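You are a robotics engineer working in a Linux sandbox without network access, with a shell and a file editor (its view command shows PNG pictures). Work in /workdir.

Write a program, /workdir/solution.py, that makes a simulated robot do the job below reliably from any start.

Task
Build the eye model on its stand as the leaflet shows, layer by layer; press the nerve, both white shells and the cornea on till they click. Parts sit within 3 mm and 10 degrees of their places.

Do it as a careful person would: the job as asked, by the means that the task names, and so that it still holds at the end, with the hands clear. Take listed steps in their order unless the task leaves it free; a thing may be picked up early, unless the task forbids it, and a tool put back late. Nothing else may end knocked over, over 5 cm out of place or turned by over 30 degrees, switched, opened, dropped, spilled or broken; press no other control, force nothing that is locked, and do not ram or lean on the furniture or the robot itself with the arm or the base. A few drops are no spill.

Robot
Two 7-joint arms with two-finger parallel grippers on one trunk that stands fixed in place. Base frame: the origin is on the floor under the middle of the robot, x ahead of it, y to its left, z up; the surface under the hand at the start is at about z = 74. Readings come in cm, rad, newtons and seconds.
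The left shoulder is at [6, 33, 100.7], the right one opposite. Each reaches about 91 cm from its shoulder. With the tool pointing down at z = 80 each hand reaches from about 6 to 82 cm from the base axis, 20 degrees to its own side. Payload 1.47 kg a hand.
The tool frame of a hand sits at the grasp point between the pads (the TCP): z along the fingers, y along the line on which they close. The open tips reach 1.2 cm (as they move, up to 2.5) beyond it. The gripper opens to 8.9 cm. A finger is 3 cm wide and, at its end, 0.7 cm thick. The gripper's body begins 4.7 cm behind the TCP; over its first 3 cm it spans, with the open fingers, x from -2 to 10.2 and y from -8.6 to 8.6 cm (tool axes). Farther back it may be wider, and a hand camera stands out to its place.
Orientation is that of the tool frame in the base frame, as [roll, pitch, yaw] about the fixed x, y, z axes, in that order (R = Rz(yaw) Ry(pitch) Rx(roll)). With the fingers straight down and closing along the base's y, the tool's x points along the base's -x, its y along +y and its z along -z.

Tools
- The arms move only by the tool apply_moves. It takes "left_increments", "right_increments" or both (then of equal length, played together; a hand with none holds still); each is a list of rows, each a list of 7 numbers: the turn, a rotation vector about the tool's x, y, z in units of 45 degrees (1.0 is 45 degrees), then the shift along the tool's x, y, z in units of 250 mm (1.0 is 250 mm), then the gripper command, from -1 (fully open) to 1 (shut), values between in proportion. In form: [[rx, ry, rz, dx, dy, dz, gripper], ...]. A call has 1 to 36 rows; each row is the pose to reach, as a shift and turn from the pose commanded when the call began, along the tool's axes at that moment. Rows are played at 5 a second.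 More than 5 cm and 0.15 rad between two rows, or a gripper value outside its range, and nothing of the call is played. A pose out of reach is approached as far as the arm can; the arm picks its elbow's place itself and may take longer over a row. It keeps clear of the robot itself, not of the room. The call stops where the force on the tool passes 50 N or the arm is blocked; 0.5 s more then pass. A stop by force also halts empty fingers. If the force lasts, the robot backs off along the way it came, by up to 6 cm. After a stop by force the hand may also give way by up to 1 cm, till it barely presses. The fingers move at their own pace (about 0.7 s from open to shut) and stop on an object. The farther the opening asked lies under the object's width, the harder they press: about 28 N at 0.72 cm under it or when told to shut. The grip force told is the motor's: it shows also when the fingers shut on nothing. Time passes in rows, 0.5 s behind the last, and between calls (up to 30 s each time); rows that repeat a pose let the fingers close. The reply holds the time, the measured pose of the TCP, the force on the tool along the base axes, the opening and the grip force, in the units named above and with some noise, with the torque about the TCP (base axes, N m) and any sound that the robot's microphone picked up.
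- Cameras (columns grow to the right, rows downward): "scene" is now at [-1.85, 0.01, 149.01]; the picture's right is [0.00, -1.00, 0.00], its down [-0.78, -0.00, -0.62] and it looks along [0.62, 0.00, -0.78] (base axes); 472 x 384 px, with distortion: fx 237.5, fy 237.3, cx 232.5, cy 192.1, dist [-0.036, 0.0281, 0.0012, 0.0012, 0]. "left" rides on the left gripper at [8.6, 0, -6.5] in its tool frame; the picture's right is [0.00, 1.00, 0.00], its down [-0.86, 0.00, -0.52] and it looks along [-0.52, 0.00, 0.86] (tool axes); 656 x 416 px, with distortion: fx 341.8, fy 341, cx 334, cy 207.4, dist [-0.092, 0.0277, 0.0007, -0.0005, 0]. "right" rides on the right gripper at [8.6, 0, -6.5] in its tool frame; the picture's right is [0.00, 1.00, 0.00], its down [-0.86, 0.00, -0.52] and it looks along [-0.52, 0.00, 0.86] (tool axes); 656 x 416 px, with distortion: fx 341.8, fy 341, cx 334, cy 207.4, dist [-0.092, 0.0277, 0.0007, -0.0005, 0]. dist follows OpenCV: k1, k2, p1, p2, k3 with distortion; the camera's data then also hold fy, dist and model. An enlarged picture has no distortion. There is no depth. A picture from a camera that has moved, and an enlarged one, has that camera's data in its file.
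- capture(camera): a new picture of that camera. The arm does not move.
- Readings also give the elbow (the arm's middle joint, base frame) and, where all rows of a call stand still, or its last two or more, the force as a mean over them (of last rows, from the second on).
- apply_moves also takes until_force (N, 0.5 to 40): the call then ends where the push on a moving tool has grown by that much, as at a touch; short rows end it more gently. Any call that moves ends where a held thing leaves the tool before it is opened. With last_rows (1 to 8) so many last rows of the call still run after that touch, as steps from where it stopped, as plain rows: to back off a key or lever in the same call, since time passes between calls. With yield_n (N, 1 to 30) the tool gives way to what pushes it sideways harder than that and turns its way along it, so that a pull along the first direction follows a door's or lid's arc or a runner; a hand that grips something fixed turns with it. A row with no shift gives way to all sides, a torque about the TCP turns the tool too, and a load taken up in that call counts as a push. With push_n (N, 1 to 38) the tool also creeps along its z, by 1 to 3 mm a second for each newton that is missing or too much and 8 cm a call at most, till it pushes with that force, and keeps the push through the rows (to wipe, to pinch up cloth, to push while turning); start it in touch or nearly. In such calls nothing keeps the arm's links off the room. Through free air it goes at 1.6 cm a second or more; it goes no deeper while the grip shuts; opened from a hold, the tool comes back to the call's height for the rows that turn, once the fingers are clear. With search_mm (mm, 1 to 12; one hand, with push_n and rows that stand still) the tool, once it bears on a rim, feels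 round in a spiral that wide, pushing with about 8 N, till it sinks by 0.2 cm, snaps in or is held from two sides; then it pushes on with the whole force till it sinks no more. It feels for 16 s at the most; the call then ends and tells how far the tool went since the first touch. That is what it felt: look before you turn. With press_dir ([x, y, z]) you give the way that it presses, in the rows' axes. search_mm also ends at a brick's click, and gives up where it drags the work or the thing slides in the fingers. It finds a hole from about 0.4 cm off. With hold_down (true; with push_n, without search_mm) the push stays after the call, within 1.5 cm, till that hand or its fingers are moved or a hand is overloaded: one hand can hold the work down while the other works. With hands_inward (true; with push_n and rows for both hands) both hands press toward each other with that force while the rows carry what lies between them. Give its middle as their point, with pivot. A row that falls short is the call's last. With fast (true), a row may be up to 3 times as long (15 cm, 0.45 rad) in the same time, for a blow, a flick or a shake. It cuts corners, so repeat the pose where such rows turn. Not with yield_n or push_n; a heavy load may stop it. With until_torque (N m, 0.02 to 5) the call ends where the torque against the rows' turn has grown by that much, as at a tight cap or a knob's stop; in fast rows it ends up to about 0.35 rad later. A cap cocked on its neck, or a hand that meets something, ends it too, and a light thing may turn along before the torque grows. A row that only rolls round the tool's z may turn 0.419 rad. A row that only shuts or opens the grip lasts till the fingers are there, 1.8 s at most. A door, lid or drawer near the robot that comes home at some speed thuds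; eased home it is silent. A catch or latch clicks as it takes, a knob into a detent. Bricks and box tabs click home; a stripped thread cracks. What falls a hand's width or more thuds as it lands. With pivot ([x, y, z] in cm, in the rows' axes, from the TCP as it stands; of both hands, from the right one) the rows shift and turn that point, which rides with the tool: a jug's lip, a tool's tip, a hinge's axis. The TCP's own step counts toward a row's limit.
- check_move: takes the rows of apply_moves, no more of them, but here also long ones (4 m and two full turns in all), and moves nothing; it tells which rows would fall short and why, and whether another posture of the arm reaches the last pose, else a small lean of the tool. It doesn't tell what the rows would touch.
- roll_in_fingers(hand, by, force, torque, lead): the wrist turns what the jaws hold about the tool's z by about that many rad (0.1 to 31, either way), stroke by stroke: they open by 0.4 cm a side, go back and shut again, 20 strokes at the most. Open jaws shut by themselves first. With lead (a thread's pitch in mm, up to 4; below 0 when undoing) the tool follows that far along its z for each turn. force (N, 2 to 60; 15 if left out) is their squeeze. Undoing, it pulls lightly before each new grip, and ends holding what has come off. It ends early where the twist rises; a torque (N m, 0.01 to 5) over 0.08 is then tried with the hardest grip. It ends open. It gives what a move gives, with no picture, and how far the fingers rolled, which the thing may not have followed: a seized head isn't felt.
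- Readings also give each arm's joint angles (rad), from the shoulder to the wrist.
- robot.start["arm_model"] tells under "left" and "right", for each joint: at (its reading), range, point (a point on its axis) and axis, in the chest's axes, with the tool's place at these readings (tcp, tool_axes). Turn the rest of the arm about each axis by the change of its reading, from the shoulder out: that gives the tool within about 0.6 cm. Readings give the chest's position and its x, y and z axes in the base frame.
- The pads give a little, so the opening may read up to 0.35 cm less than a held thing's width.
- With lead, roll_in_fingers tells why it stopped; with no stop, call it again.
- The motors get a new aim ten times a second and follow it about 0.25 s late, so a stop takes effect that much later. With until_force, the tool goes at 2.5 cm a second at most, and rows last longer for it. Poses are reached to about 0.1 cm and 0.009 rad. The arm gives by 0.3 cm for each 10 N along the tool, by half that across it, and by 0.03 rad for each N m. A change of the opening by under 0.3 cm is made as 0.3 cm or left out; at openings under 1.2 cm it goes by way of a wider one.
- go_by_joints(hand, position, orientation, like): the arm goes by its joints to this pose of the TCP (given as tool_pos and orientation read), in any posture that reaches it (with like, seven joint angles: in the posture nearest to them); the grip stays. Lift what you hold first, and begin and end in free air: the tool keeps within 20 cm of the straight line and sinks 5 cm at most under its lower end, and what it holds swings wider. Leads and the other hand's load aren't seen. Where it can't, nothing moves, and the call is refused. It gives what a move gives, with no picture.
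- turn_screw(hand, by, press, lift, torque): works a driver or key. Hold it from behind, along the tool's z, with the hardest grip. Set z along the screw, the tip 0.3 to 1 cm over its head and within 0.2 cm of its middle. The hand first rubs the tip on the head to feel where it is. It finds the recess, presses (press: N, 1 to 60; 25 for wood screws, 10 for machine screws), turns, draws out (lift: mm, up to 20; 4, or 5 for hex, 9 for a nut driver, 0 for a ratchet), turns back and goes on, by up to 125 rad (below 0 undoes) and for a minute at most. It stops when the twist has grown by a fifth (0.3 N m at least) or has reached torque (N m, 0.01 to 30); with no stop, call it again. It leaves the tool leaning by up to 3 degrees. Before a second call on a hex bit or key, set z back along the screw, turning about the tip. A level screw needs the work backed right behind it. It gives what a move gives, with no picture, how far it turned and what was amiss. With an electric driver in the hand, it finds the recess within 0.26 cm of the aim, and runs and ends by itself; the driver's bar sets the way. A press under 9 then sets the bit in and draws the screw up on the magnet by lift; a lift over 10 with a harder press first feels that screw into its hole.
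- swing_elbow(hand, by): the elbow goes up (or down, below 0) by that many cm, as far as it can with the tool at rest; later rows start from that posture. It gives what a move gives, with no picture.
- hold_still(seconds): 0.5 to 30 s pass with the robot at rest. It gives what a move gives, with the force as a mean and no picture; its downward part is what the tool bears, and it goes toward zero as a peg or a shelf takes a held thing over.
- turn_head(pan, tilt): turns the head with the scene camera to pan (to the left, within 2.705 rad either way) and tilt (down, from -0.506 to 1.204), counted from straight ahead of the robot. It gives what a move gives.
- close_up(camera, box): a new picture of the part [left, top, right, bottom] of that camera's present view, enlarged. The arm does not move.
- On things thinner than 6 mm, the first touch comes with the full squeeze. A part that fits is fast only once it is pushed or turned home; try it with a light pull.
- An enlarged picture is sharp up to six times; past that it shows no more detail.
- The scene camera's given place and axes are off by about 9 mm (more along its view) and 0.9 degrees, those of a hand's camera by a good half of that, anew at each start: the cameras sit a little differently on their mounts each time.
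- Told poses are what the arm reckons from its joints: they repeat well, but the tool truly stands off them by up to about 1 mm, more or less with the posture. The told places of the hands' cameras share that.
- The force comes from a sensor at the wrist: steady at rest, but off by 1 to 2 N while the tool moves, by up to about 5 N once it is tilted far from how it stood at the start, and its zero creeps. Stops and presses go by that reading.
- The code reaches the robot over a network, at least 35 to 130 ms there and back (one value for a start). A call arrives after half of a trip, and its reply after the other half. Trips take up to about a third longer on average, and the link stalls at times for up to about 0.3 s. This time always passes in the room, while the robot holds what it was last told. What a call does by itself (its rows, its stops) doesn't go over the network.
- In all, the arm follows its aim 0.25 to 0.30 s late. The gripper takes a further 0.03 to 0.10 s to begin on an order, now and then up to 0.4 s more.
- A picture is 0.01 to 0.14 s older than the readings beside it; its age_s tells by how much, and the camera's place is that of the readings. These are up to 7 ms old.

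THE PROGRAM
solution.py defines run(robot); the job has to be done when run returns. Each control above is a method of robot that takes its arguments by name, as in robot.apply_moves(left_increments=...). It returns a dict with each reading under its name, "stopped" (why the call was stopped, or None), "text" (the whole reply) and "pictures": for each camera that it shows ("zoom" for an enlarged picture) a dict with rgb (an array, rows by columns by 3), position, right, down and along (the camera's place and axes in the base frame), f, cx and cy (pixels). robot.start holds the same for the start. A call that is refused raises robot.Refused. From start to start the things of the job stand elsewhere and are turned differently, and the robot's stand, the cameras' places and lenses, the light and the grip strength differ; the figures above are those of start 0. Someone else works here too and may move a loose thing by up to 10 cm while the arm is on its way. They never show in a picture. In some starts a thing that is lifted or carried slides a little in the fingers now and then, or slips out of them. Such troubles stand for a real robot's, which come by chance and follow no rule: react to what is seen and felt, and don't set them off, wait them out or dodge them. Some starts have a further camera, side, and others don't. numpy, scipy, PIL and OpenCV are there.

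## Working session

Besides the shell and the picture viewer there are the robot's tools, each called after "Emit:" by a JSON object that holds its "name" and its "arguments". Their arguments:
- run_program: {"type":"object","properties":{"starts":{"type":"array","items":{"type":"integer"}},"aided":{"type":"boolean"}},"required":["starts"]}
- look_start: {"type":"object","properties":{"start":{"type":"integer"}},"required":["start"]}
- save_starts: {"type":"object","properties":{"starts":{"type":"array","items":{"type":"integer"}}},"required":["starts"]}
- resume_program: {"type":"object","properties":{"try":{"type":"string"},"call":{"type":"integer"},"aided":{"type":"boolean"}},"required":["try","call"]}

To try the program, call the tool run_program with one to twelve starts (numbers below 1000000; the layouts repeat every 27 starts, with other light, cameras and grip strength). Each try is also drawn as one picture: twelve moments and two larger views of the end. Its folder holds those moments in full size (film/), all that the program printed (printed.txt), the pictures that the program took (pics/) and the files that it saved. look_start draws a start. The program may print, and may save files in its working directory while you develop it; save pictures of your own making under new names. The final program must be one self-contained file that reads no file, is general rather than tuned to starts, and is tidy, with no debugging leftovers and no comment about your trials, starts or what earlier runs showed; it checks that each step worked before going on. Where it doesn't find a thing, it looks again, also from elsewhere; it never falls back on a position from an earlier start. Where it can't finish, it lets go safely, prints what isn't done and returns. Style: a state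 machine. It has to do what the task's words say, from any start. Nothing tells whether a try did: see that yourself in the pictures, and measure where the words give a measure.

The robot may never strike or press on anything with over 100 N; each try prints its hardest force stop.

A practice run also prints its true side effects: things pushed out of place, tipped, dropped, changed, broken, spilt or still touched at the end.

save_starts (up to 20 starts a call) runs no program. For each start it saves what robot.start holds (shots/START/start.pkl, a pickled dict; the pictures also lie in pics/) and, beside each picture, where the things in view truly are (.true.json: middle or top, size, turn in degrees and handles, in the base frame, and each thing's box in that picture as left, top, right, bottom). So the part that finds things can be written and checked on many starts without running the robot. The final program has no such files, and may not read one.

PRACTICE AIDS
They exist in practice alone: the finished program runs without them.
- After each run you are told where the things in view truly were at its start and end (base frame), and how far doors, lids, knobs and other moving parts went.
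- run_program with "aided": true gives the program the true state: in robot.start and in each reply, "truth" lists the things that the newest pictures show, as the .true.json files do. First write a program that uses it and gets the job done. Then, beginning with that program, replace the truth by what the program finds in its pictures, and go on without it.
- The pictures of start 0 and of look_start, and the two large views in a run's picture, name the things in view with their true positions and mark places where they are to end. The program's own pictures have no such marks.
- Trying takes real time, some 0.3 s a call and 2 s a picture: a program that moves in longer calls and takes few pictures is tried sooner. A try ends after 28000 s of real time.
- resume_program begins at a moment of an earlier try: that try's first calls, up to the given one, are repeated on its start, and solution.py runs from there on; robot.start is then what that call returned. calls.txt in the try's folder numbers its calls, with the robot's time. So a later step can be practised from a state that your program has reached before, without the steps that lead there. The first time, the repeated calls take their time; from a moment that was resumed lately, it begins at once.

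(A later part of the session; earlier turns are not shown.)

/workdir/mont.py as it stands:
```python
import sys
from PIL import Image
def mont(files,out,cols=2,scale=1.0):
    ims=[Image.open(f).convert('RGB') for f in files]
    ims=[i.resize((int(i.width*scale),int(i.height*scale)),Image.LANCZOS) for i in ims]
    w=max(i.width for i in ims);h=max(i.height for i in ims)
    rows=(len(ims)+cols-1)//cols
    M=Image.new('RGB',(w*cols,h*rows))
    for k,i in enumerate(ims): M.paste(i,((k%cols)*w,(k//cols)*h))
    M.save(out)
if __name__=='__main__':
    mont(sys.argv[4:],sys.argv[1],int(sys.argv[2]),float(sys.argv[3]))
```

View /workdir/v/a.png

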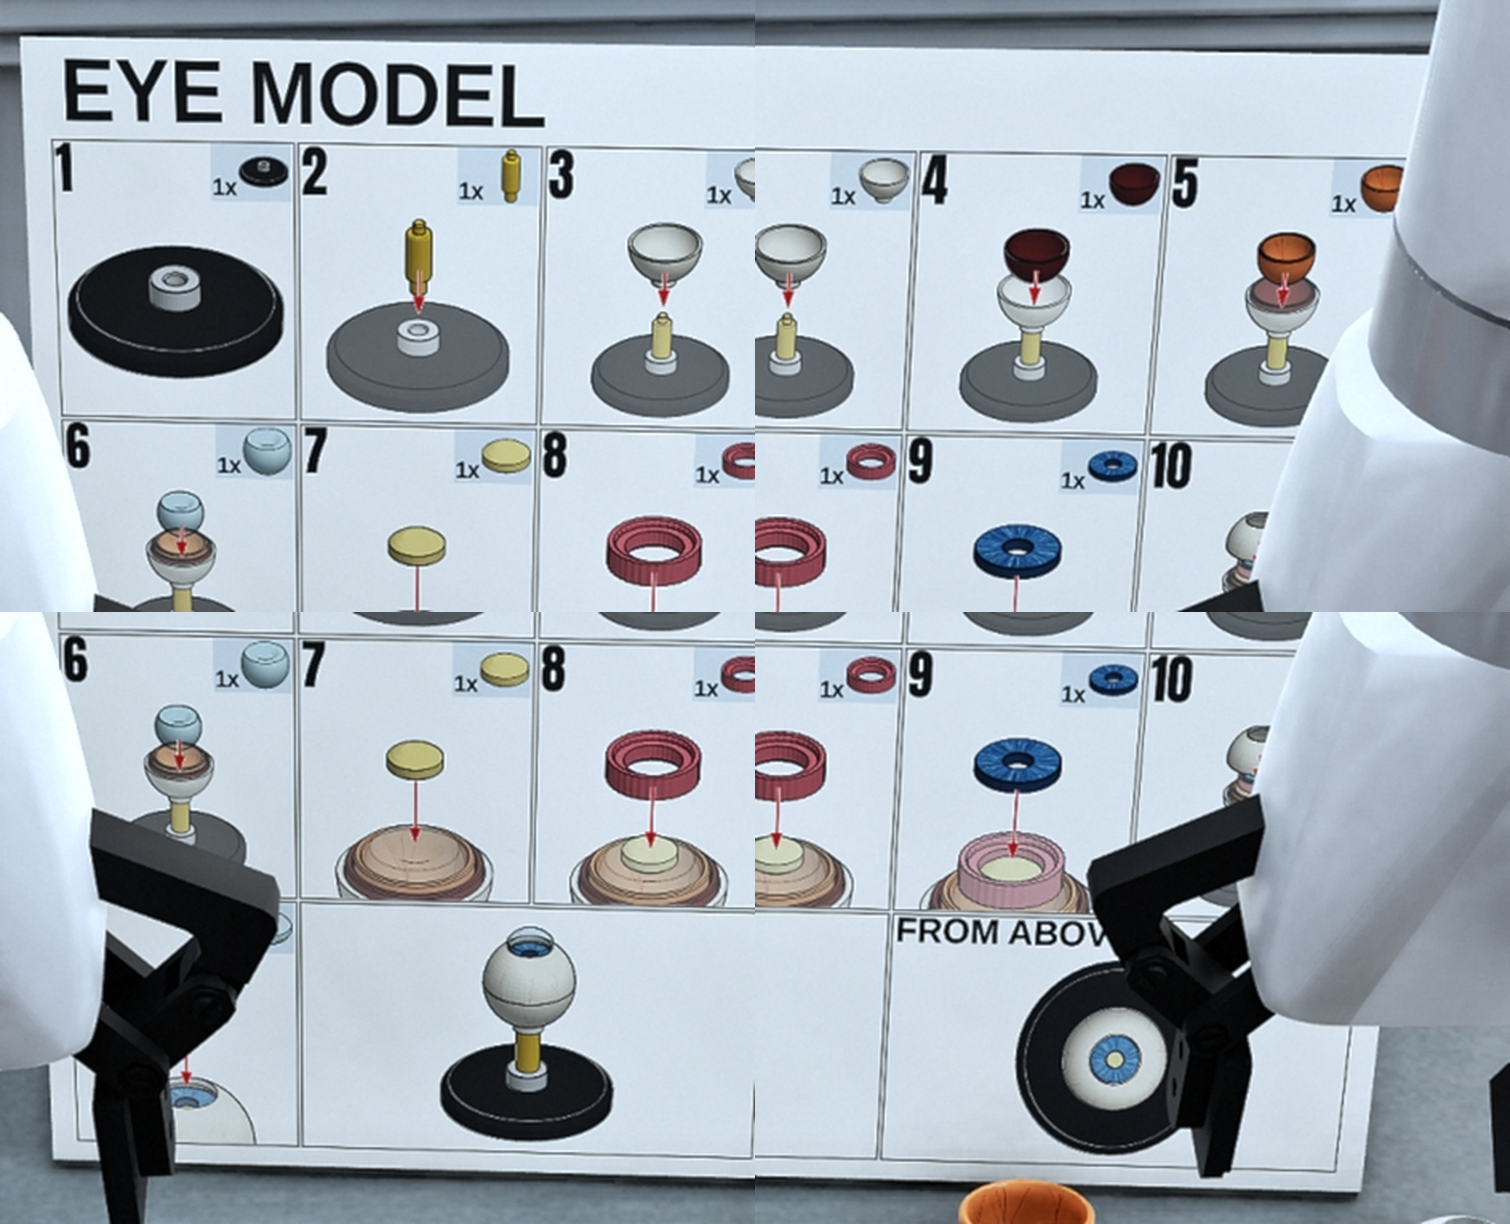

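View /workdir/v/b.png

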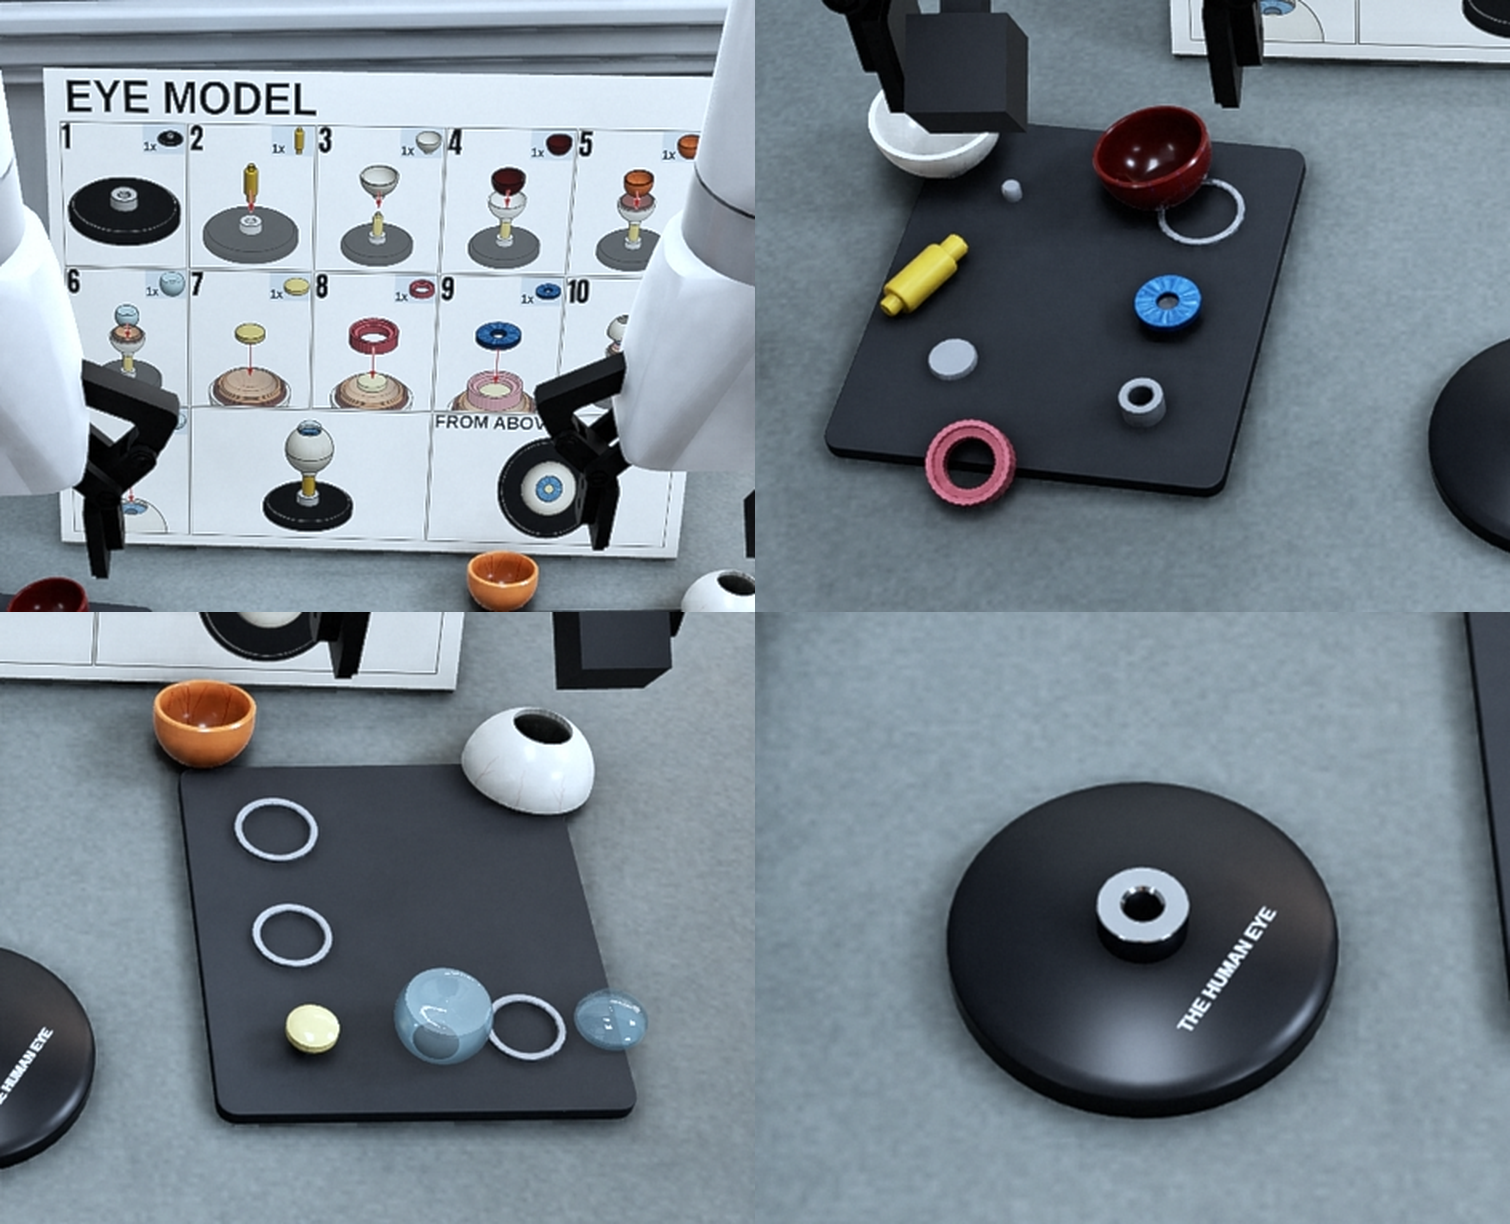

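View /workdir/runs/002_start0/film.png

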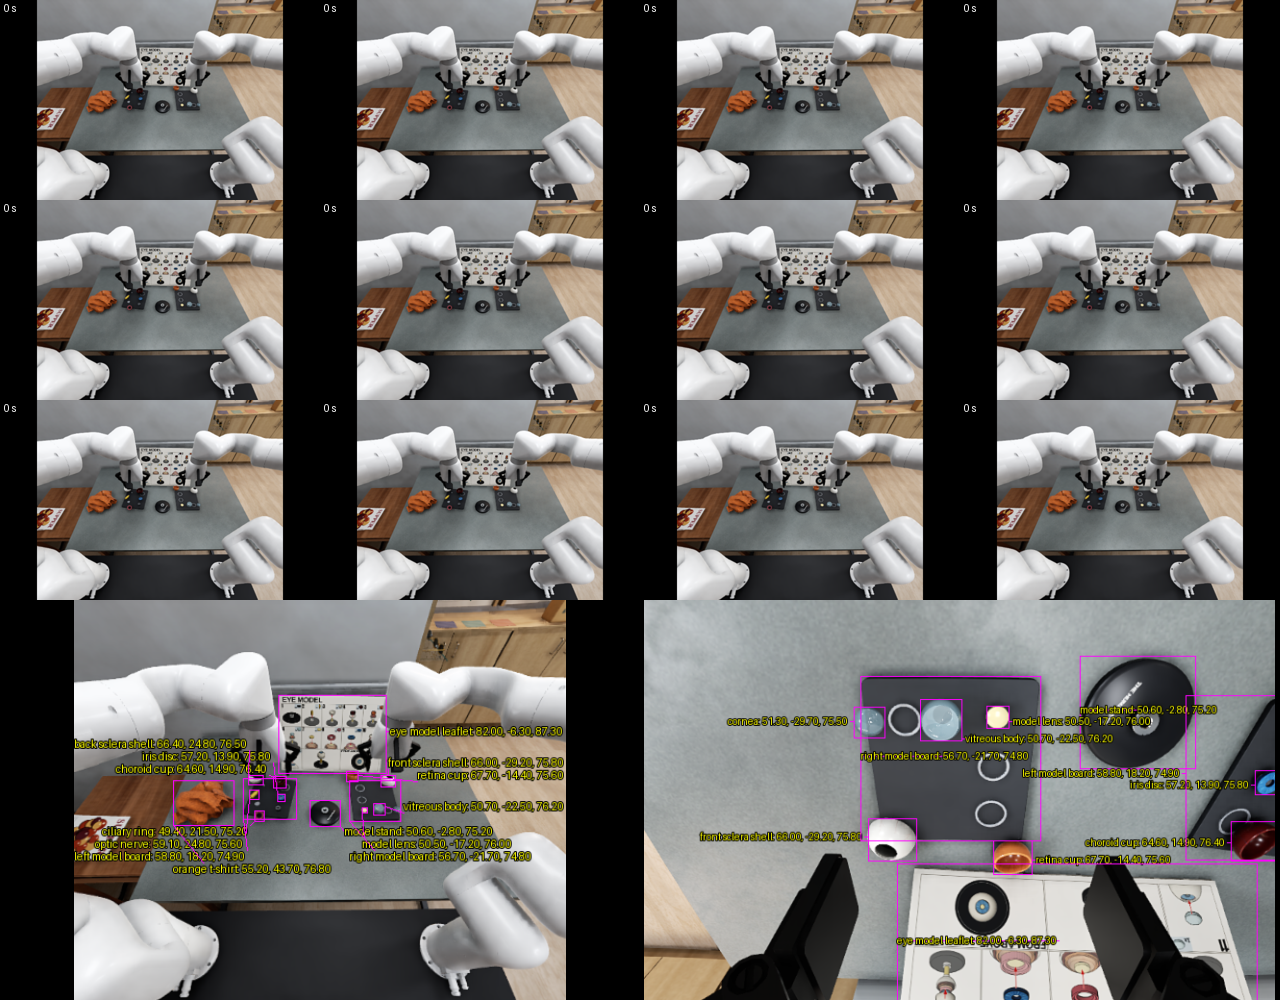

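```bash
cd /workdir; cat > tr.py <<'EOF'
import json,glob,pickle
from collections import defaultdict
def truth(s):
    T={}
    for f in sorted(glob.glob(f'shots/{s}/pics/*.true.json')):
        for t in json.load(open(f))['things']: T[t['name']]=t
    return T
if __name__=='__main__':
    D=defaultdict(list)
    for s in range(14):
        for n,t in truth(s).items(): D[n].append((s,t))
    for n,l in D.items():
        print(n)
        for s,t in l: print('  ',s,t.get('centre'),t.get('size'),t.get('yaw'),t.get('tilt'),t.get('foot_top_z'))
    for s in range(14):
        st=pickle.load(open(f'shots/{s}/start.pkl','rb'))
        print(s,st['left_tool_pos'],st['left_orientation'],st['right_tool_pos'],st['right_orientation'],st['chest position'],st['head pan, tilt'],{k:(v['rgb'].shape,v['f']) for k,v in st['pictures'].items()})
EOF
python3 tr.py
```

```text
model stand
   0 [50.6, -2.8, 75.2] [11.2, 11.2, 2.4] -33.0 0 [74.0, 76.4]
   1 [64.7, -2.7, 75.2] [11.2, 11.2, 2.4] -2.0 0 [74.0, 76.4]
   2 [48.7, 11.5, 75.2] [11.2, 11.2, 2.4] 87.0 0 [74.0, 76.4]
   3 [60.4, -2.2, 75.2] [11.2, 11.2, 2.4] 73.0 0 [74.0, 76.4]
   4 [55.1, -8.5, 75.2] [11.2, 11.2, 2.4] -91.0 0 [74.0, 76.4]
   5 [47.9, 7.0, 75.2] [11.2, 11.2, 2.4] 177.0 0 [74.0, 76.4]
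   6 [61.1, -9.2, 75.2] [11.2, 11.2, 2.4] -17.0 0 [74.0, 76.4]
   7 [66.7, -6.9, 75.2] [11.2, 11.2, 2.4] -108.0 0 [74.0, 76.4]
   8 [58.2, -7.4, 75.2] [11.2, 11.2, 2.4] -30.0 0 [74.0, 76.4]
   9 [63.0, 6.8, 75.2] [11.2, 11.2, 2.4] -110.0 0 [74.0, 76.4]
   10 [51.8, 8.0, 75.2] [11.2, 11.2, 2.4] -110.0 0 [74.0, 76.4]
   11 [56.2, 2.2, 75.2] [11.2, 11.2, 2.4] -89.0 0 [74.0, 76.4]
   12 [48.3, 13.3, 75.2] [11.2, 11.2, 2.4] -8.0 0 [74.0, 76.4]
   13 [62.1, 2.9, 75.2] [11.2, 11.2, 2.4] -75.0 0 [74.0, 76.4]
choroid cup
   0 [64.6, 14.9, 76.4] [5.2, 5.2, 2.7] 61.0 10 [74.5, 78.2]
   1 [69.6, 8.6, 76.2] [5.2, 5.2, 2.7] -36.0 0 [74.8, 77.5]
   2 [65.8, 23.6, 76.2] [5.2, 5.2, 2.7] 81.0 0 [74.8, 77.5]
   3 [75.3, 16.2, 76.2] [5.2, 5.2, 2.7] 103.0 0 [74.8, 77.5]
   4 [55.8, 4.4, 76.2] [5.2, 5.2, 2.7] 19.0 0 [74.8, 77.5]
   5 [66.3, 16.9, 75.8] [5.2, 5.2, 2.7] -11.0 27 [72.8, 78.7]
   6 [71.0, 6.9, 76.2] [5.2, 5.2, 2.7] -98.0 3 [74.7, 77.7]
   7 [71.7, 6.8, 76.2] [5.2, 5.2, 2.7] -90.0 0 [74.8, 77.5]
   8 [66.1, 10.2, 76.2] [5.2, 5.2, 2.7] -82.0 0 [74.8, 77.5]
   9 [70.5, 19.4, 76.2] [5.2, 5.2, 2.7] -30.0 0 [74.8, 77.5]
   10 [64.9, 19.4, 76.2] [5.2, 5.2, 2.7] -174.0 0 [74.8, 77.5]
   11 [62.8, 13.0, 76.2] [5.2, 5.2, 2.7] 26.0 0 [74.8, 77.5]
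   12 [59.6, 27.1, 76.2] [5.2, 5.2, 2.7] -89.0 0 [74.8, 77.5]
   13 [76.9, 16.2, 76.2] [5.2, 5.2, 2.7] 6.0 0 [74.8, 77.5]
retina cup
   0 [67.7, -14.4, 75.6] [4.6, 4.6, 2.7] 78.0 16 [73.5, 77.7]
   1 [69.2, -17.7, 76.2] [4.6, 4.6, 2.7] -95.0 0 [74.8, 77.5]
   2 [67.2, -1.2, 75.7] [4.6, 4.6, 2.7] -164.0 38 [73.0, 78.5]
   3 [63.3, -28.8, 76.2] [4.6, 4.6, 2.7] 29.0 0 [74.8, 77.5]
   4 [67.2, -21.8, 76.2] [4.6, 4.6, 2.7] -90.0 0 [74.8, 77.5]
   5 [65.1, -11.0, 76.2] [4.6, 4.6, 2.7] 46.0 0 [74.8, 77.5]
   6 [68.1, -24.7, 76.2] [4.6, 4.6, 2.7] -102.0 0 [74.8, 77.5]
   7 [75.2, -21.8, 76.2] [4.6, 4.6, 2.7] 134.0 4 [74.7, 77.8]
   8 [66.6, -24.9, 76.2] [4.6, 4.6, 2.7] -93.0 0 [74.8, 77.5]
   9 [72.2, -9.4, 75.7] [4.6, 4.6, 2.7] -64.0 32 [72.9, 78.5]
   10 [48.0, -20.3, 76.2] [4.6, 4.6, 2.7] -105.0 0 [74.8, 77.5]
   11 [56.7, -18.9, 76.2] [4.6, 4.6, 2.7] -87.0 0 [74.8, 77.5]
   12 [63.9, 1.1, 76.2] [4.6, 4.6, 2.7] -112.0 0 [74.8, 77.5]
   13 [75.5, -12.1, 76.2] [4.6, 4.6, 2.7] -33.0 3 [74.7, 77.8]
vitreous body
   0 [50.7, -22.5, 76.2] [3.8, 3.8, 2.7] -14.0 0 [74.8, 77.5]
   1 [63.2, -17.1, 76.2] [3.8, 3.8, 2.7] -95.0 0 [74.8, 77.5]
   2 [56.2, -2.2, 76.2] [3.8, 3.8, 2.7] -90.0 0 [74.8, 77.5]
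   3 [67.3, -17.1, 76.2] [3.8, 3.8, 2.7] -90.0 0 [74.8, 77.5]
   4 [60.5, -19.3, 76.3] [3.8, 3.8, 2.7] 62.0 8 [74.5, 78.0]
   5 [54.6, -2.8, 76.2] [3.8, 3.8, 2.7] 15.0 0 [74.8, 77.5]
   6 [62.2, -23.5, 76.2] [3.8, 3.8, 2.7] -102.0 0 [74.8, 77.5]
   7 [67.0, -26.2, 76.2] [3.8, 3.8, 2.7] 11.0 0 [74.8, 77.5]
   8 [60.7, -24.6, 76.2] [3.8, 3.8, 2.7] -93.0 0 [74.8, 77.5]
   9 [60.9, -9.4, 76.3] [3.8, 3.8, 2.7] -116.0 13 [74.5, 78.2]
   10 [66.1, -9.0, 76.2] [3.8, 3.8, 2.7] -8.0 0 [74.8, 77.5]
   11 [55.3, -11.7, 76.2] [3.8, 3.8, 2.7] -87.0 0 [74.8, 77.5]
   12 [55.1, -2.9, 76.2] [3.8, 3.8, 2.7] -87.0 0 [74.8, 77.5]
   13 [66.8, -13.0, 76.2] [3.8, 3.8, 2.7] -74.0 0 [74.8, 77.5]
model lens
   0 [50.5, -17.2, 76.0] [2.1, 2.1, 0.9] -90.0 0 [75.6, 76.5]
   1 [57.5, -16.6, 76.0] [2.1, 2.1, 0.9] -95.0 0 [75.6, 76.5]
   2 [50.5, -2.2, 76.0] [2.1, 2.1, 0.9] -90.0 0 [75.6, 76.5]
   3 [61.6, -17.1, 76.0] [2.1, 2.1, 0.9] -90.0 0 [75.6, 76.5]
   4 [55.5, -21.9, 76.0] [2.1, 2.1, 0.9] -90.0 0 [75.6, 76.5]
   5 [49.8, -6.3, 76.0] [2.1, 2.1, 0.9] -89.0 0 [75.6, 76.5]
   6 [56.6, -22.3, 76.0] [2.1, 2.1, 0.9] -102.0 0 [75.6, 76.5]
   7 [60.5, -22.2, 76.0] [2.1, 2.1, 0.9] -90.0 0 [75.6, 76.5]
   8 [55.0, -24.3, 76.0] [2.1, 2.1, 0.9] -93.0 0 [75.6, 76.5]
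   9 [55.5, -6.8, 76.0] [2.1, 2.1, 0.9] -94.0 0 [75.6, 76.5]
   10 [51.5, -7.8, 76.0] [2.1, 2.1, 0.9] -100.0 0 [75.6, 76.5]
   11 [49.6, -12.0, 76.0] [2.1, 2.1, 0.9] -87.0 0 [75.6, 76.5]
   12 [49.4, -3.2, 76.0] [2.1, 2.1, 0.9] -87.0 0 [75.6, 76.5]
   13 [61.3, -14.6, 76.0] [2.1, 2.1, 0.9] -74.0 0 [75.6, 76.5]
ciliary ring
   0 [49.4, 21.5, 75.2] [3.5, 3.5, 0.9] -62.0 26 [73.7, 76.6]
   1 [54.0, 10.2, 75.3] [3.5, 3.5, 0.9] -163.0 0 [74.8, 75.7]
   2 [49.5, 33.4, 75.3] [3.5, 3.5, 0.9] 125.0 0 [74.8, 75.7]
   3 [68.0, 21.5, 75.3] [3.5, 3.5, 0.9] 67.0 0 [74.8, 75.7]
   4 [63.7, 17.9, 75.3] [3.5, 3.5, 0.9] 66.0 0 [74.8, 75.7]
   5 [53.5, 27.9, 75.3] [3.5, 3.5, 0.9] 144.0 0 [74.8, 75.7]
   6 [54.0, 16.9, 75.1] [3.5, 3.5, 0.9] 153.0 23 [73.8, 76.4]
   7 [56.7, 16.0, 75.1] [3.5, 3.5, 0.9] -114.0 23 [73.8, 76.4]
   8 [52.1, 17.5, 75.3] [3.5, 3.5, 0.9] 6.0 0 [74.8, 75.7]
   9 [55.8, 31.1, 75.3] [3.5, 3.5, 0.9] -180.0 0 [74.8, 75.7]
   10 [48.7, 34.6, 75.3] [3.5, 3.5, 0.9] -167.0 0 [74.8, 75.7]
   11 [49.2, 27.0, 75.3] [3.5, 3.5, 0.9] -176.0 0 [74.8, 75.7]
   12 [47.0, 40.2, 75.2] [3.5, 3.5, 0.9] -93.0 25 [74.0, 76.4]
   13 [66.9, 28.3, 75.3] [3.5, 3.5, 0.9] 54.0 0 [74.8, 75.7]
iris disc
   0 [57.2, 13.9, 75.8] [2.8, 2.7, 0.4] -98.0 0 [75.6, 76.0]
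   1 [62.0, 11.5, 75.8] [2.8, 2.7, 0.4] -85.0 0 [75.6, 76.0]
   2 [57.6, 25.8, 75.8] [2.8, 2.7, 0.4] -81.0 0 [75.6, 76.0]
   3 [66.3, 13.2, 75.8] [2.8, 2.7, 0.4] -93.0 0 [75.6, 76.0]
   4 [62.9, 6.3, 75.8] [2.8, 2.7, 0.4] -97.0 0 [75.6, 76.0]
   5 [55.7, 21.8, 75.8] [2.8, 2.7, 0.4] -90.0 0 [75.6, 76.0]
   6 [61.9, 8.6, 75.8] [2.8, 2.7, 0.4] -98.0 0 [75.6, 76.0]
   7 [65.7, 6.8, 75.8] [2.8, 2.7, 0.4] -90.0 0 [75.6, 76.0]
   8 [60.2, 9.4, 75.8] [2.8, 2.7, 0.4] -82.0 0 [75.6, 76.0]
   9 [62.0, 21.9, 75.8] [2.8, 2.7, 0.4] -90.0 0 [75.6, 76.0]
   10 [55.0, 22.9, 75.8] [2.8, 2.7, 0.4] -88.0 0 [75.6, 76.0]
   11 [55.7, 17.2, 75.8] [2.8, 2.7, 0.4] -95.0 0 [75.6, 76.0]
   12 [53.6, 27.0, 75.8] [2.8, 2.7, 0.4] -89.0 0 [75.6, 76.0]
   13 [67.2, 16.6, 75.8] [2.8, 2.7, 0.4] -87.0 0 [75.6, 76.0]
optic nerve
   0 [59.1, 24.8, 75.6] [1.6, 1.6, 4.6] -126.0 90 [74.7, 76.5]
   1 [44.5, 19.5, 74.8] [1.6, 1.6, 4.6] 20.0 90 [73.7, 75.9]
   2 [55.6, 29.5, 75.6] [1.6, 1.6, 4.6] 169.0 90 [74.8, 76.4]
   3 [59.2, 16.5, 75.6] [1.6, 1.6, 4.6] 25.0 90 [74.8, 76.4]
   4 [58.6, 11.2, 75.6] [1.6, 1.6, 4.6] 47.0 90 [74.8, 76.4]
   5 [61.6, 21.7, 75.6] [1.6, 1.6, 4.6] -110.0 90 [74.5, 76.6]
   6 [65.5, 0.5, 74.8] [1.6, 1.6, 4.6] 89.0 90 [73.8, 75.7]
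   7 [64.5, 18.5, 75.6] [1.6, 1.6, 4.6] -59.0 90 [74.7, 76.5]
   8 [59.5, 13.6, 75.6] [1.6, 1.6, 4.6] 2.0 90 [74.8, 76.4]
   9 [61.4, 27.2, 75.6] [1.6, 1.6, 4.6] -86.0 90 [74.8, 76.4]
   10 [54.6, 27.9, 75.6] [1.6, 1.6, 4.6] -72.0 90 [74.7, 76.5]
   11 [63.4, 26.4, 75.6] [1.6, 1.6, 4.6] 140.0 90 [74.8, 76.4]
   12 [51.3, 30.8, 75.6] [1.6, 1.6, 4.6] -160.0 90 [74.8, 76.4]
   13 [60.0, 29.9, 75.4] [1.6, 1.6, 4.6] 104.0 114 [73.7, 77.0]
back sclera shell
   0 [66.4, 24.8, 76.5] [5.9, 5.9, 3.4] -161.0 0 [74.8, 78.2]
   1 [64.9, 22.1, 76.5] [5.9, 5.9, 3.4] -70.0 0 [74.8, 78.2]
   2 [59.8, 37.5, 76.5] [5.9, 5.9, 3.4] 171.0 0 [74.8, 78.2]
   3 [76.6, 25.3, 76.5] [5.9, 5.9, 3.4] 72.0 0 [74.8, 78.2]
   4 [69.7, 2.8, 76.5] [5.9, 5.9, 3.4] -51.0 0 [74.8, 78.2]
   5 [65.6, 30.2, 76.5] [5.9, 5.9, 3.4] -142.0 0 [74.8, 78.2]
   6 [51.5, 9.3, 75.8] [5.9, 5.9, 3.4] 67.0 48 [71.8, 79.8]
   7 [77.6, 18.9, 75.8] [5.9, 5.9, 3.4] -98.0 48 [71.8, 79.8]
   8 [68.3, 18.6, 76.5] [5.9, 5.9, 3.4] -55.0 0 [74.8, 78.2]
   9 [70.2, 34.8, 76.5] [5.9, 5.9, 3.4] 37.0 0 [74.8, 78.2]
   10 [66.7, 30.0, 75.8] [5.9, 5.9, 3.4] 68.0 50 [71.6, 80.1]
   11 [56.6, 25.2, 76.5] [5.9, 5.9, 3.4] 44.0 0 [74.8, 78.2]
   12 [62.4, 37.3, 76.5] [5.9, 5.9, 3.4] 65.0 0 [74.8, 78.2]
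   13 [59.0, 17.8, 76.5] [5.9, 5.9, 3.4] -154.0 0 [74.8, 78.2]
front sclera shell
   0 [66.0, -29.2, 75.8] [5.9, 5.9, 2.6] 106.0 11 [73.8, 77.9]
   1 [63.6, -26.8, 76.1] [5.9, 5.9, 2.6] -175.0 0 [74.8, 77.4]
   2 [60.2, -15.5, 76.1] [5.9, 5.9, 2.6] 92.0 16 [74.0, 78.2]
   3 [72.0, -28.9, 76.1] [5.9, 5.9, 2.6] -170.0 0 [74.8, 77.4]
   4 [69.1, -35.1, 75.9] [5.9, 5.9, 2.6] -148.0 12 [73.8, 78.0]
   5 [48.9, -13.7, 76.3] [5.9, 5.9, 2.6] 78.0 3 [74.7, 77.8]
   6 [64.2, -33.2, 76.1] [5.9, 5.9, 2.6] -147.0 0 [74.8, 77.4]
   7 [76.4, -33.4, 75.9] [5.9, 5.9, 2.6] 84.0 11 [73.8, 77.9]
   8 [69.7, -34.9, 76.1] [5.9, 5.9, 2.6] -155.0 0 [74.8, 77.4]
   9 [65.6, -16.3, 76.1] [5.9, 5.9, 2.6] -94.0 0 [74.8, 77.4]
   10 [56.5, -16.4, 76.1] [5.9, 5.9, 2.6] 22.0 0 [74.8, 77.4]
   11 [65.3, -23.1, 75.9] [5.9, 5.9, 2.6] -19.0 12 [73.8, 77.9]
   12 [64.7, -8.4, 76.1] [5.9, 5.9, 2.6] 118.0 0 [74.8, 77.4]
   13 [73.3, -24.4, 76.1] [5.9, 5.9, 2.6] 104.0 0 [74.8, 77.4]
cornea
   0 [51.3, -29.7, 75.5] [2.9, 2.9, 1.4] 165.0 0 [74.8, 76.1]
   1 [54.9, -29.3, 75.5] [2.9, 2.9, 1.4] 145.0 0 [74.8, 76.2]
   2 [53.5, -8.4, 75.5] [2.9, 2.9, 1.4] 40.0 0 [74.8, 76.1]
   3 [65.2, -22.1, 75.5] [2.9, 2.9, 1.4] -101.0 0 [74.8, 76.1]
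   4 [54.7, -32.2, 75.7] [2.9, 2.9, 1.4] -166.0 9 [74.7, 76.6]
   5 [48.3, -2.7, 75.5] [2.9, 2.9, 1.4] -164.0 0 [74.8, 76.1]
   6 [53.8, -27.8, 75.5] [2.9, 2.9, 1.4] -96.0 0 [74.8, 76.1]
   7 [57.3, -33.9, 75.5] [2.9, 2.9, 1.4] -64.0 0 [74.8, 76.2]
   8 [57.3, -35.2, 75.5] [2.9, 2.9, 1.4] 12.0 0 [74.8, 76.1]
   9 [53.1, -18.6, 75.5] [2.9, 2.9, 1.4] 146.0 0 [74.8, 76.1]
   10 [49.1, -11.7, 75.5] [2.9, 2.9, 1.4] 3.0 0 [74.8, 76.1]
   11 [46.3, -22.8, 75.2] [2.9, 2.9, 1.4] -126.0 35 [73.5, 76.9]
   12 [50.2, -10.9, 75.7] [2.9, 2.9, 1.4] -51.0 0 [75.0, 76.4]
   13 [69.4, -19.4, 75.5] [2.9, 2.9, 1.4] -168.0 0 [74.8, 76.1]
right model board
   0 [56.7, -21.7, 74.8] [17.0, 19.0, 1.6] -90.0 0 [74.0, 75.6]
   1 [63.3, -21.7, 74.8] [17.0, 19.0, 1.6] -95.0 0 [74.0, 75.6]
   2 [56.7, -6.7, 74.8] [17.0, 19.0, 1.6] -90.0 0 [74.0, 75.6]
   3 [67.8, -21.6, 74.8] [17.0, 19.0, 1.6] -90.0 0 [74.0, 75.6]
   4 [61.7, -26.4, 74.8] [17.0, 19.0, 1.6] -90.0 0 [74.0, 75.6]
   5 [56.1, -10.6, 74.8] [17.0, 19.0, 1.6] -89.0 0 [74.0, 75.6]
   6 [61.8, -28.0, 74.8] [17.0, 19.0, 1.6] -102.0 0 [74.0, 75.6]
   7 [66.7, -26.7, 74.8] [17.0, 19.0, 1.6] -90.0 0 [74.0, 75.6]
   8 [60.9, -29.1, 74.8] [17.0, 19.0, 1.6] -93.0 0 [74.0, 75.6]
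   9 [61.4, -11.8, 74.8] [17.0, 19.0, 1.6] -94.0 0 [74.0, 75.6]
   10 [56.8, -13.4, 74.8] [17.0, 19.0, 1.6] -100.0 0 [74.0, 75.6]
   11 [56.1, -16.1, 74.8] [17.0, 19.0, 1.6] -87.0 0 [74.0, 75.6]
   12 [55.9, -7.3, 74.8] [17.0, 19.0, 1.6] -87.0 0 [74.0, 75.6]
left model board
   0 [58.8, 18.2, 74.9] [17.0, 19.0, 1.9] -98.0 0 [74.0, 75.9]
   1 [62.6, 16.1, 74.9] [17.0, 19.0, 1.9] -85.0 0 [74.0, 75.9]
   2 [57.9, 30.4, 74.9] [17.0, 19.0, 1.9] -81.0 0 [74.0, 75.9]
   4 [64.4, 10.6, 74.9] [17.0, 19.0, 1.9] -97.0 0 [74.0, 75.9]
   5 [56.7, 26.3, 74.9] [17.0, 19.0, 1.9] -90.0 0 [74.0, 75.9]
   6 [63.5, 12.9, 74.9] [17.0, 19.0, 1.9] -98.0 0 [74.0, 75.9]
   7 [66.7, 11.3, 74.9] [17.0, 19.0, 1.9] -90.0 0 [74.0, 75.9]
   8 [60.6, 14.0, 74.9] [17.0, 19.0, 1.9] -82.0 0 [74.0, 75.9]
   9 [63.0, 26.4, 74.9] [17.0, 19.0, 1.9] -90.0 0 [74.0, 75.9]
   10 [55.9, 27.4, 74.9] [17.0, 19.0, 1.9] -88.0 0 [74.0, 75.9]
   11 [57.1, 21.6, 74.9] [17.0, 19.0, 1.9] -95.0 0 [74.0, 75.9]
   12 [54.6, 31.5, 74.9] [17.0, 19.0, 1.9] -89.0 0 [74.0, 75.9]
   13 [68.0, 21.2, 74.9] [17.0, 19.0, 1.9] -87.0 0 [74.0, 75.9]
eye model leaflet
   0 [82.0, -6.3, 87.3] [42.0, 19.3, 26.5] -93.0 0 [74.0, 100.5]
   2 [83.4, 6.0, 87.3] [42.0, 19.3, 26.5] -89.0 0 [74.0, 100.5]
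   5 [84.6, 1.3, 87.3] [42.0, 19.3, 26.5] -93.0 0 [74.0, 100.5]
   10 [83.4, 10.2, 87.3] [42.0, 19.3, 26.5] -94.0 0 [74.0, 100.5]
   12 [81.0, 20.1, 87.3] [42.0, 19.3, 26.5] -82.0 0 [74.0, 100.5]
orange t-shirt
   0 [55.2, 43.7, 76.8] None None None None
   1 [60.2, 43.7, 76.8] None None None None
   3 [65.2, 43.7, 76.8] None None None None
   4 [60.2, 38.7, 76.8] None None None None
   6 [60.2, 38.7, 76.8] None None None None
   7 [65.2, 38.7, 76.8] None None None None
   8 [60.2, 38.7, 76.8] None None None None
   10 [55.2, 53.7, 76.8] None None None None
   11 [55.2, 48.7, 76.8] None None None None
   12 [55.2, 58.7, 76.8] None None None None
0 [44.58, 12.49, 103.42] [3.141, 0.0, 3.141] [50.37, -19.93, 98.83] [3.14, -0.002, 3.141] [0.0, -0.01, 100.69] [0.002, 0.901] {'scene': ((384, 472, 3), 237.5), 'right': ((416, 656, 3), 341.8), 'left': ((416, 656, 3), 341.8)}
1 [42.93, 17.35, 100.29] [-3.141, -0.002, 3.141] [49.43, -32.22, 98.94] [-3.142, 0.0, 3.141] [0.0, 0.02, 100.69] [-0.031, 0.906] {'scene': ((384, 472, 3), 179.7), 'right': ((416, 656, 3), 341.8), 'left': ((416, 656, 3), 341.8)}
2 [39.97, 23.37, 108.91] [-3.14, 0.0, -3.14] [45.8, -7.12, 97.94] [-3.141, 0.0, 3.141] [-0.0, -0.01, 100.67] [0.182, 0.902] {'scene': ((384, 472, 3), 179.9), 'right': ((416, 656, 3), 341.8), 'left': ((416, 656, 3), 341.8)}
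3 [46.26, 65.3, 105.62] [3.141, 0.0, -3.141] [42.49, -18.35, 101.81] [-3.14, 0.0, -3.14] [0.0, 0.01, 100.7] [0.108, 0.885] {'scene': ((384, 472, 3), 192.2), 'right': ((416, 656, 3), 341.8), 'left': ((416, 656, 3), 341.8), 'side': ((304, 536, 3), 405.2)}
4 [45.01, 10.9, 103.71] [3.142, 0.001, -3.141] [40.64, -22.1, 107.47] [3.142, 0.0, 3.141] [0.0, -0.01, 100.69] [-0.15, 0.867] {'scene': ((384, 472, 3), 249.5), 'right': ((416, 656, 3), 341.8), 'left': ((416, 656, 3), 341.8), 'side': ((304, 536, 3), 405.2)}Traceback (most recent call last):
  File "/workdir/tr.py", line 17, in <module>
    print(s,st['left_tool_pos'],st['left_orientation'],st['right_tool_pos'],st['right_orientation'],st['chest position'],st['head pan, tilt'],{k:(v['rgb'].shape,v['f']) for k,v in st['pictures'].items()})
                                                                                                                         ~~^^^^^^^^^^^^^^^^^^
KeyError: 'head pan, tilt'
```

```bash
cd /workdir; ls shots/3/pics; python3 mont.py v/a.png 4 1.0 shots/{1,2,3,4,5,6,7,8,9,10,11,12}/pics/000_scene.png
```

```text
000_left.json
000_left.png
000_left.true.json
000_right.json
000_right.png
000_right.true.json
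000_scene.json
000_scene.png
000_scene.true.json
000_side.json
000_side.png
000_side.true.json
```

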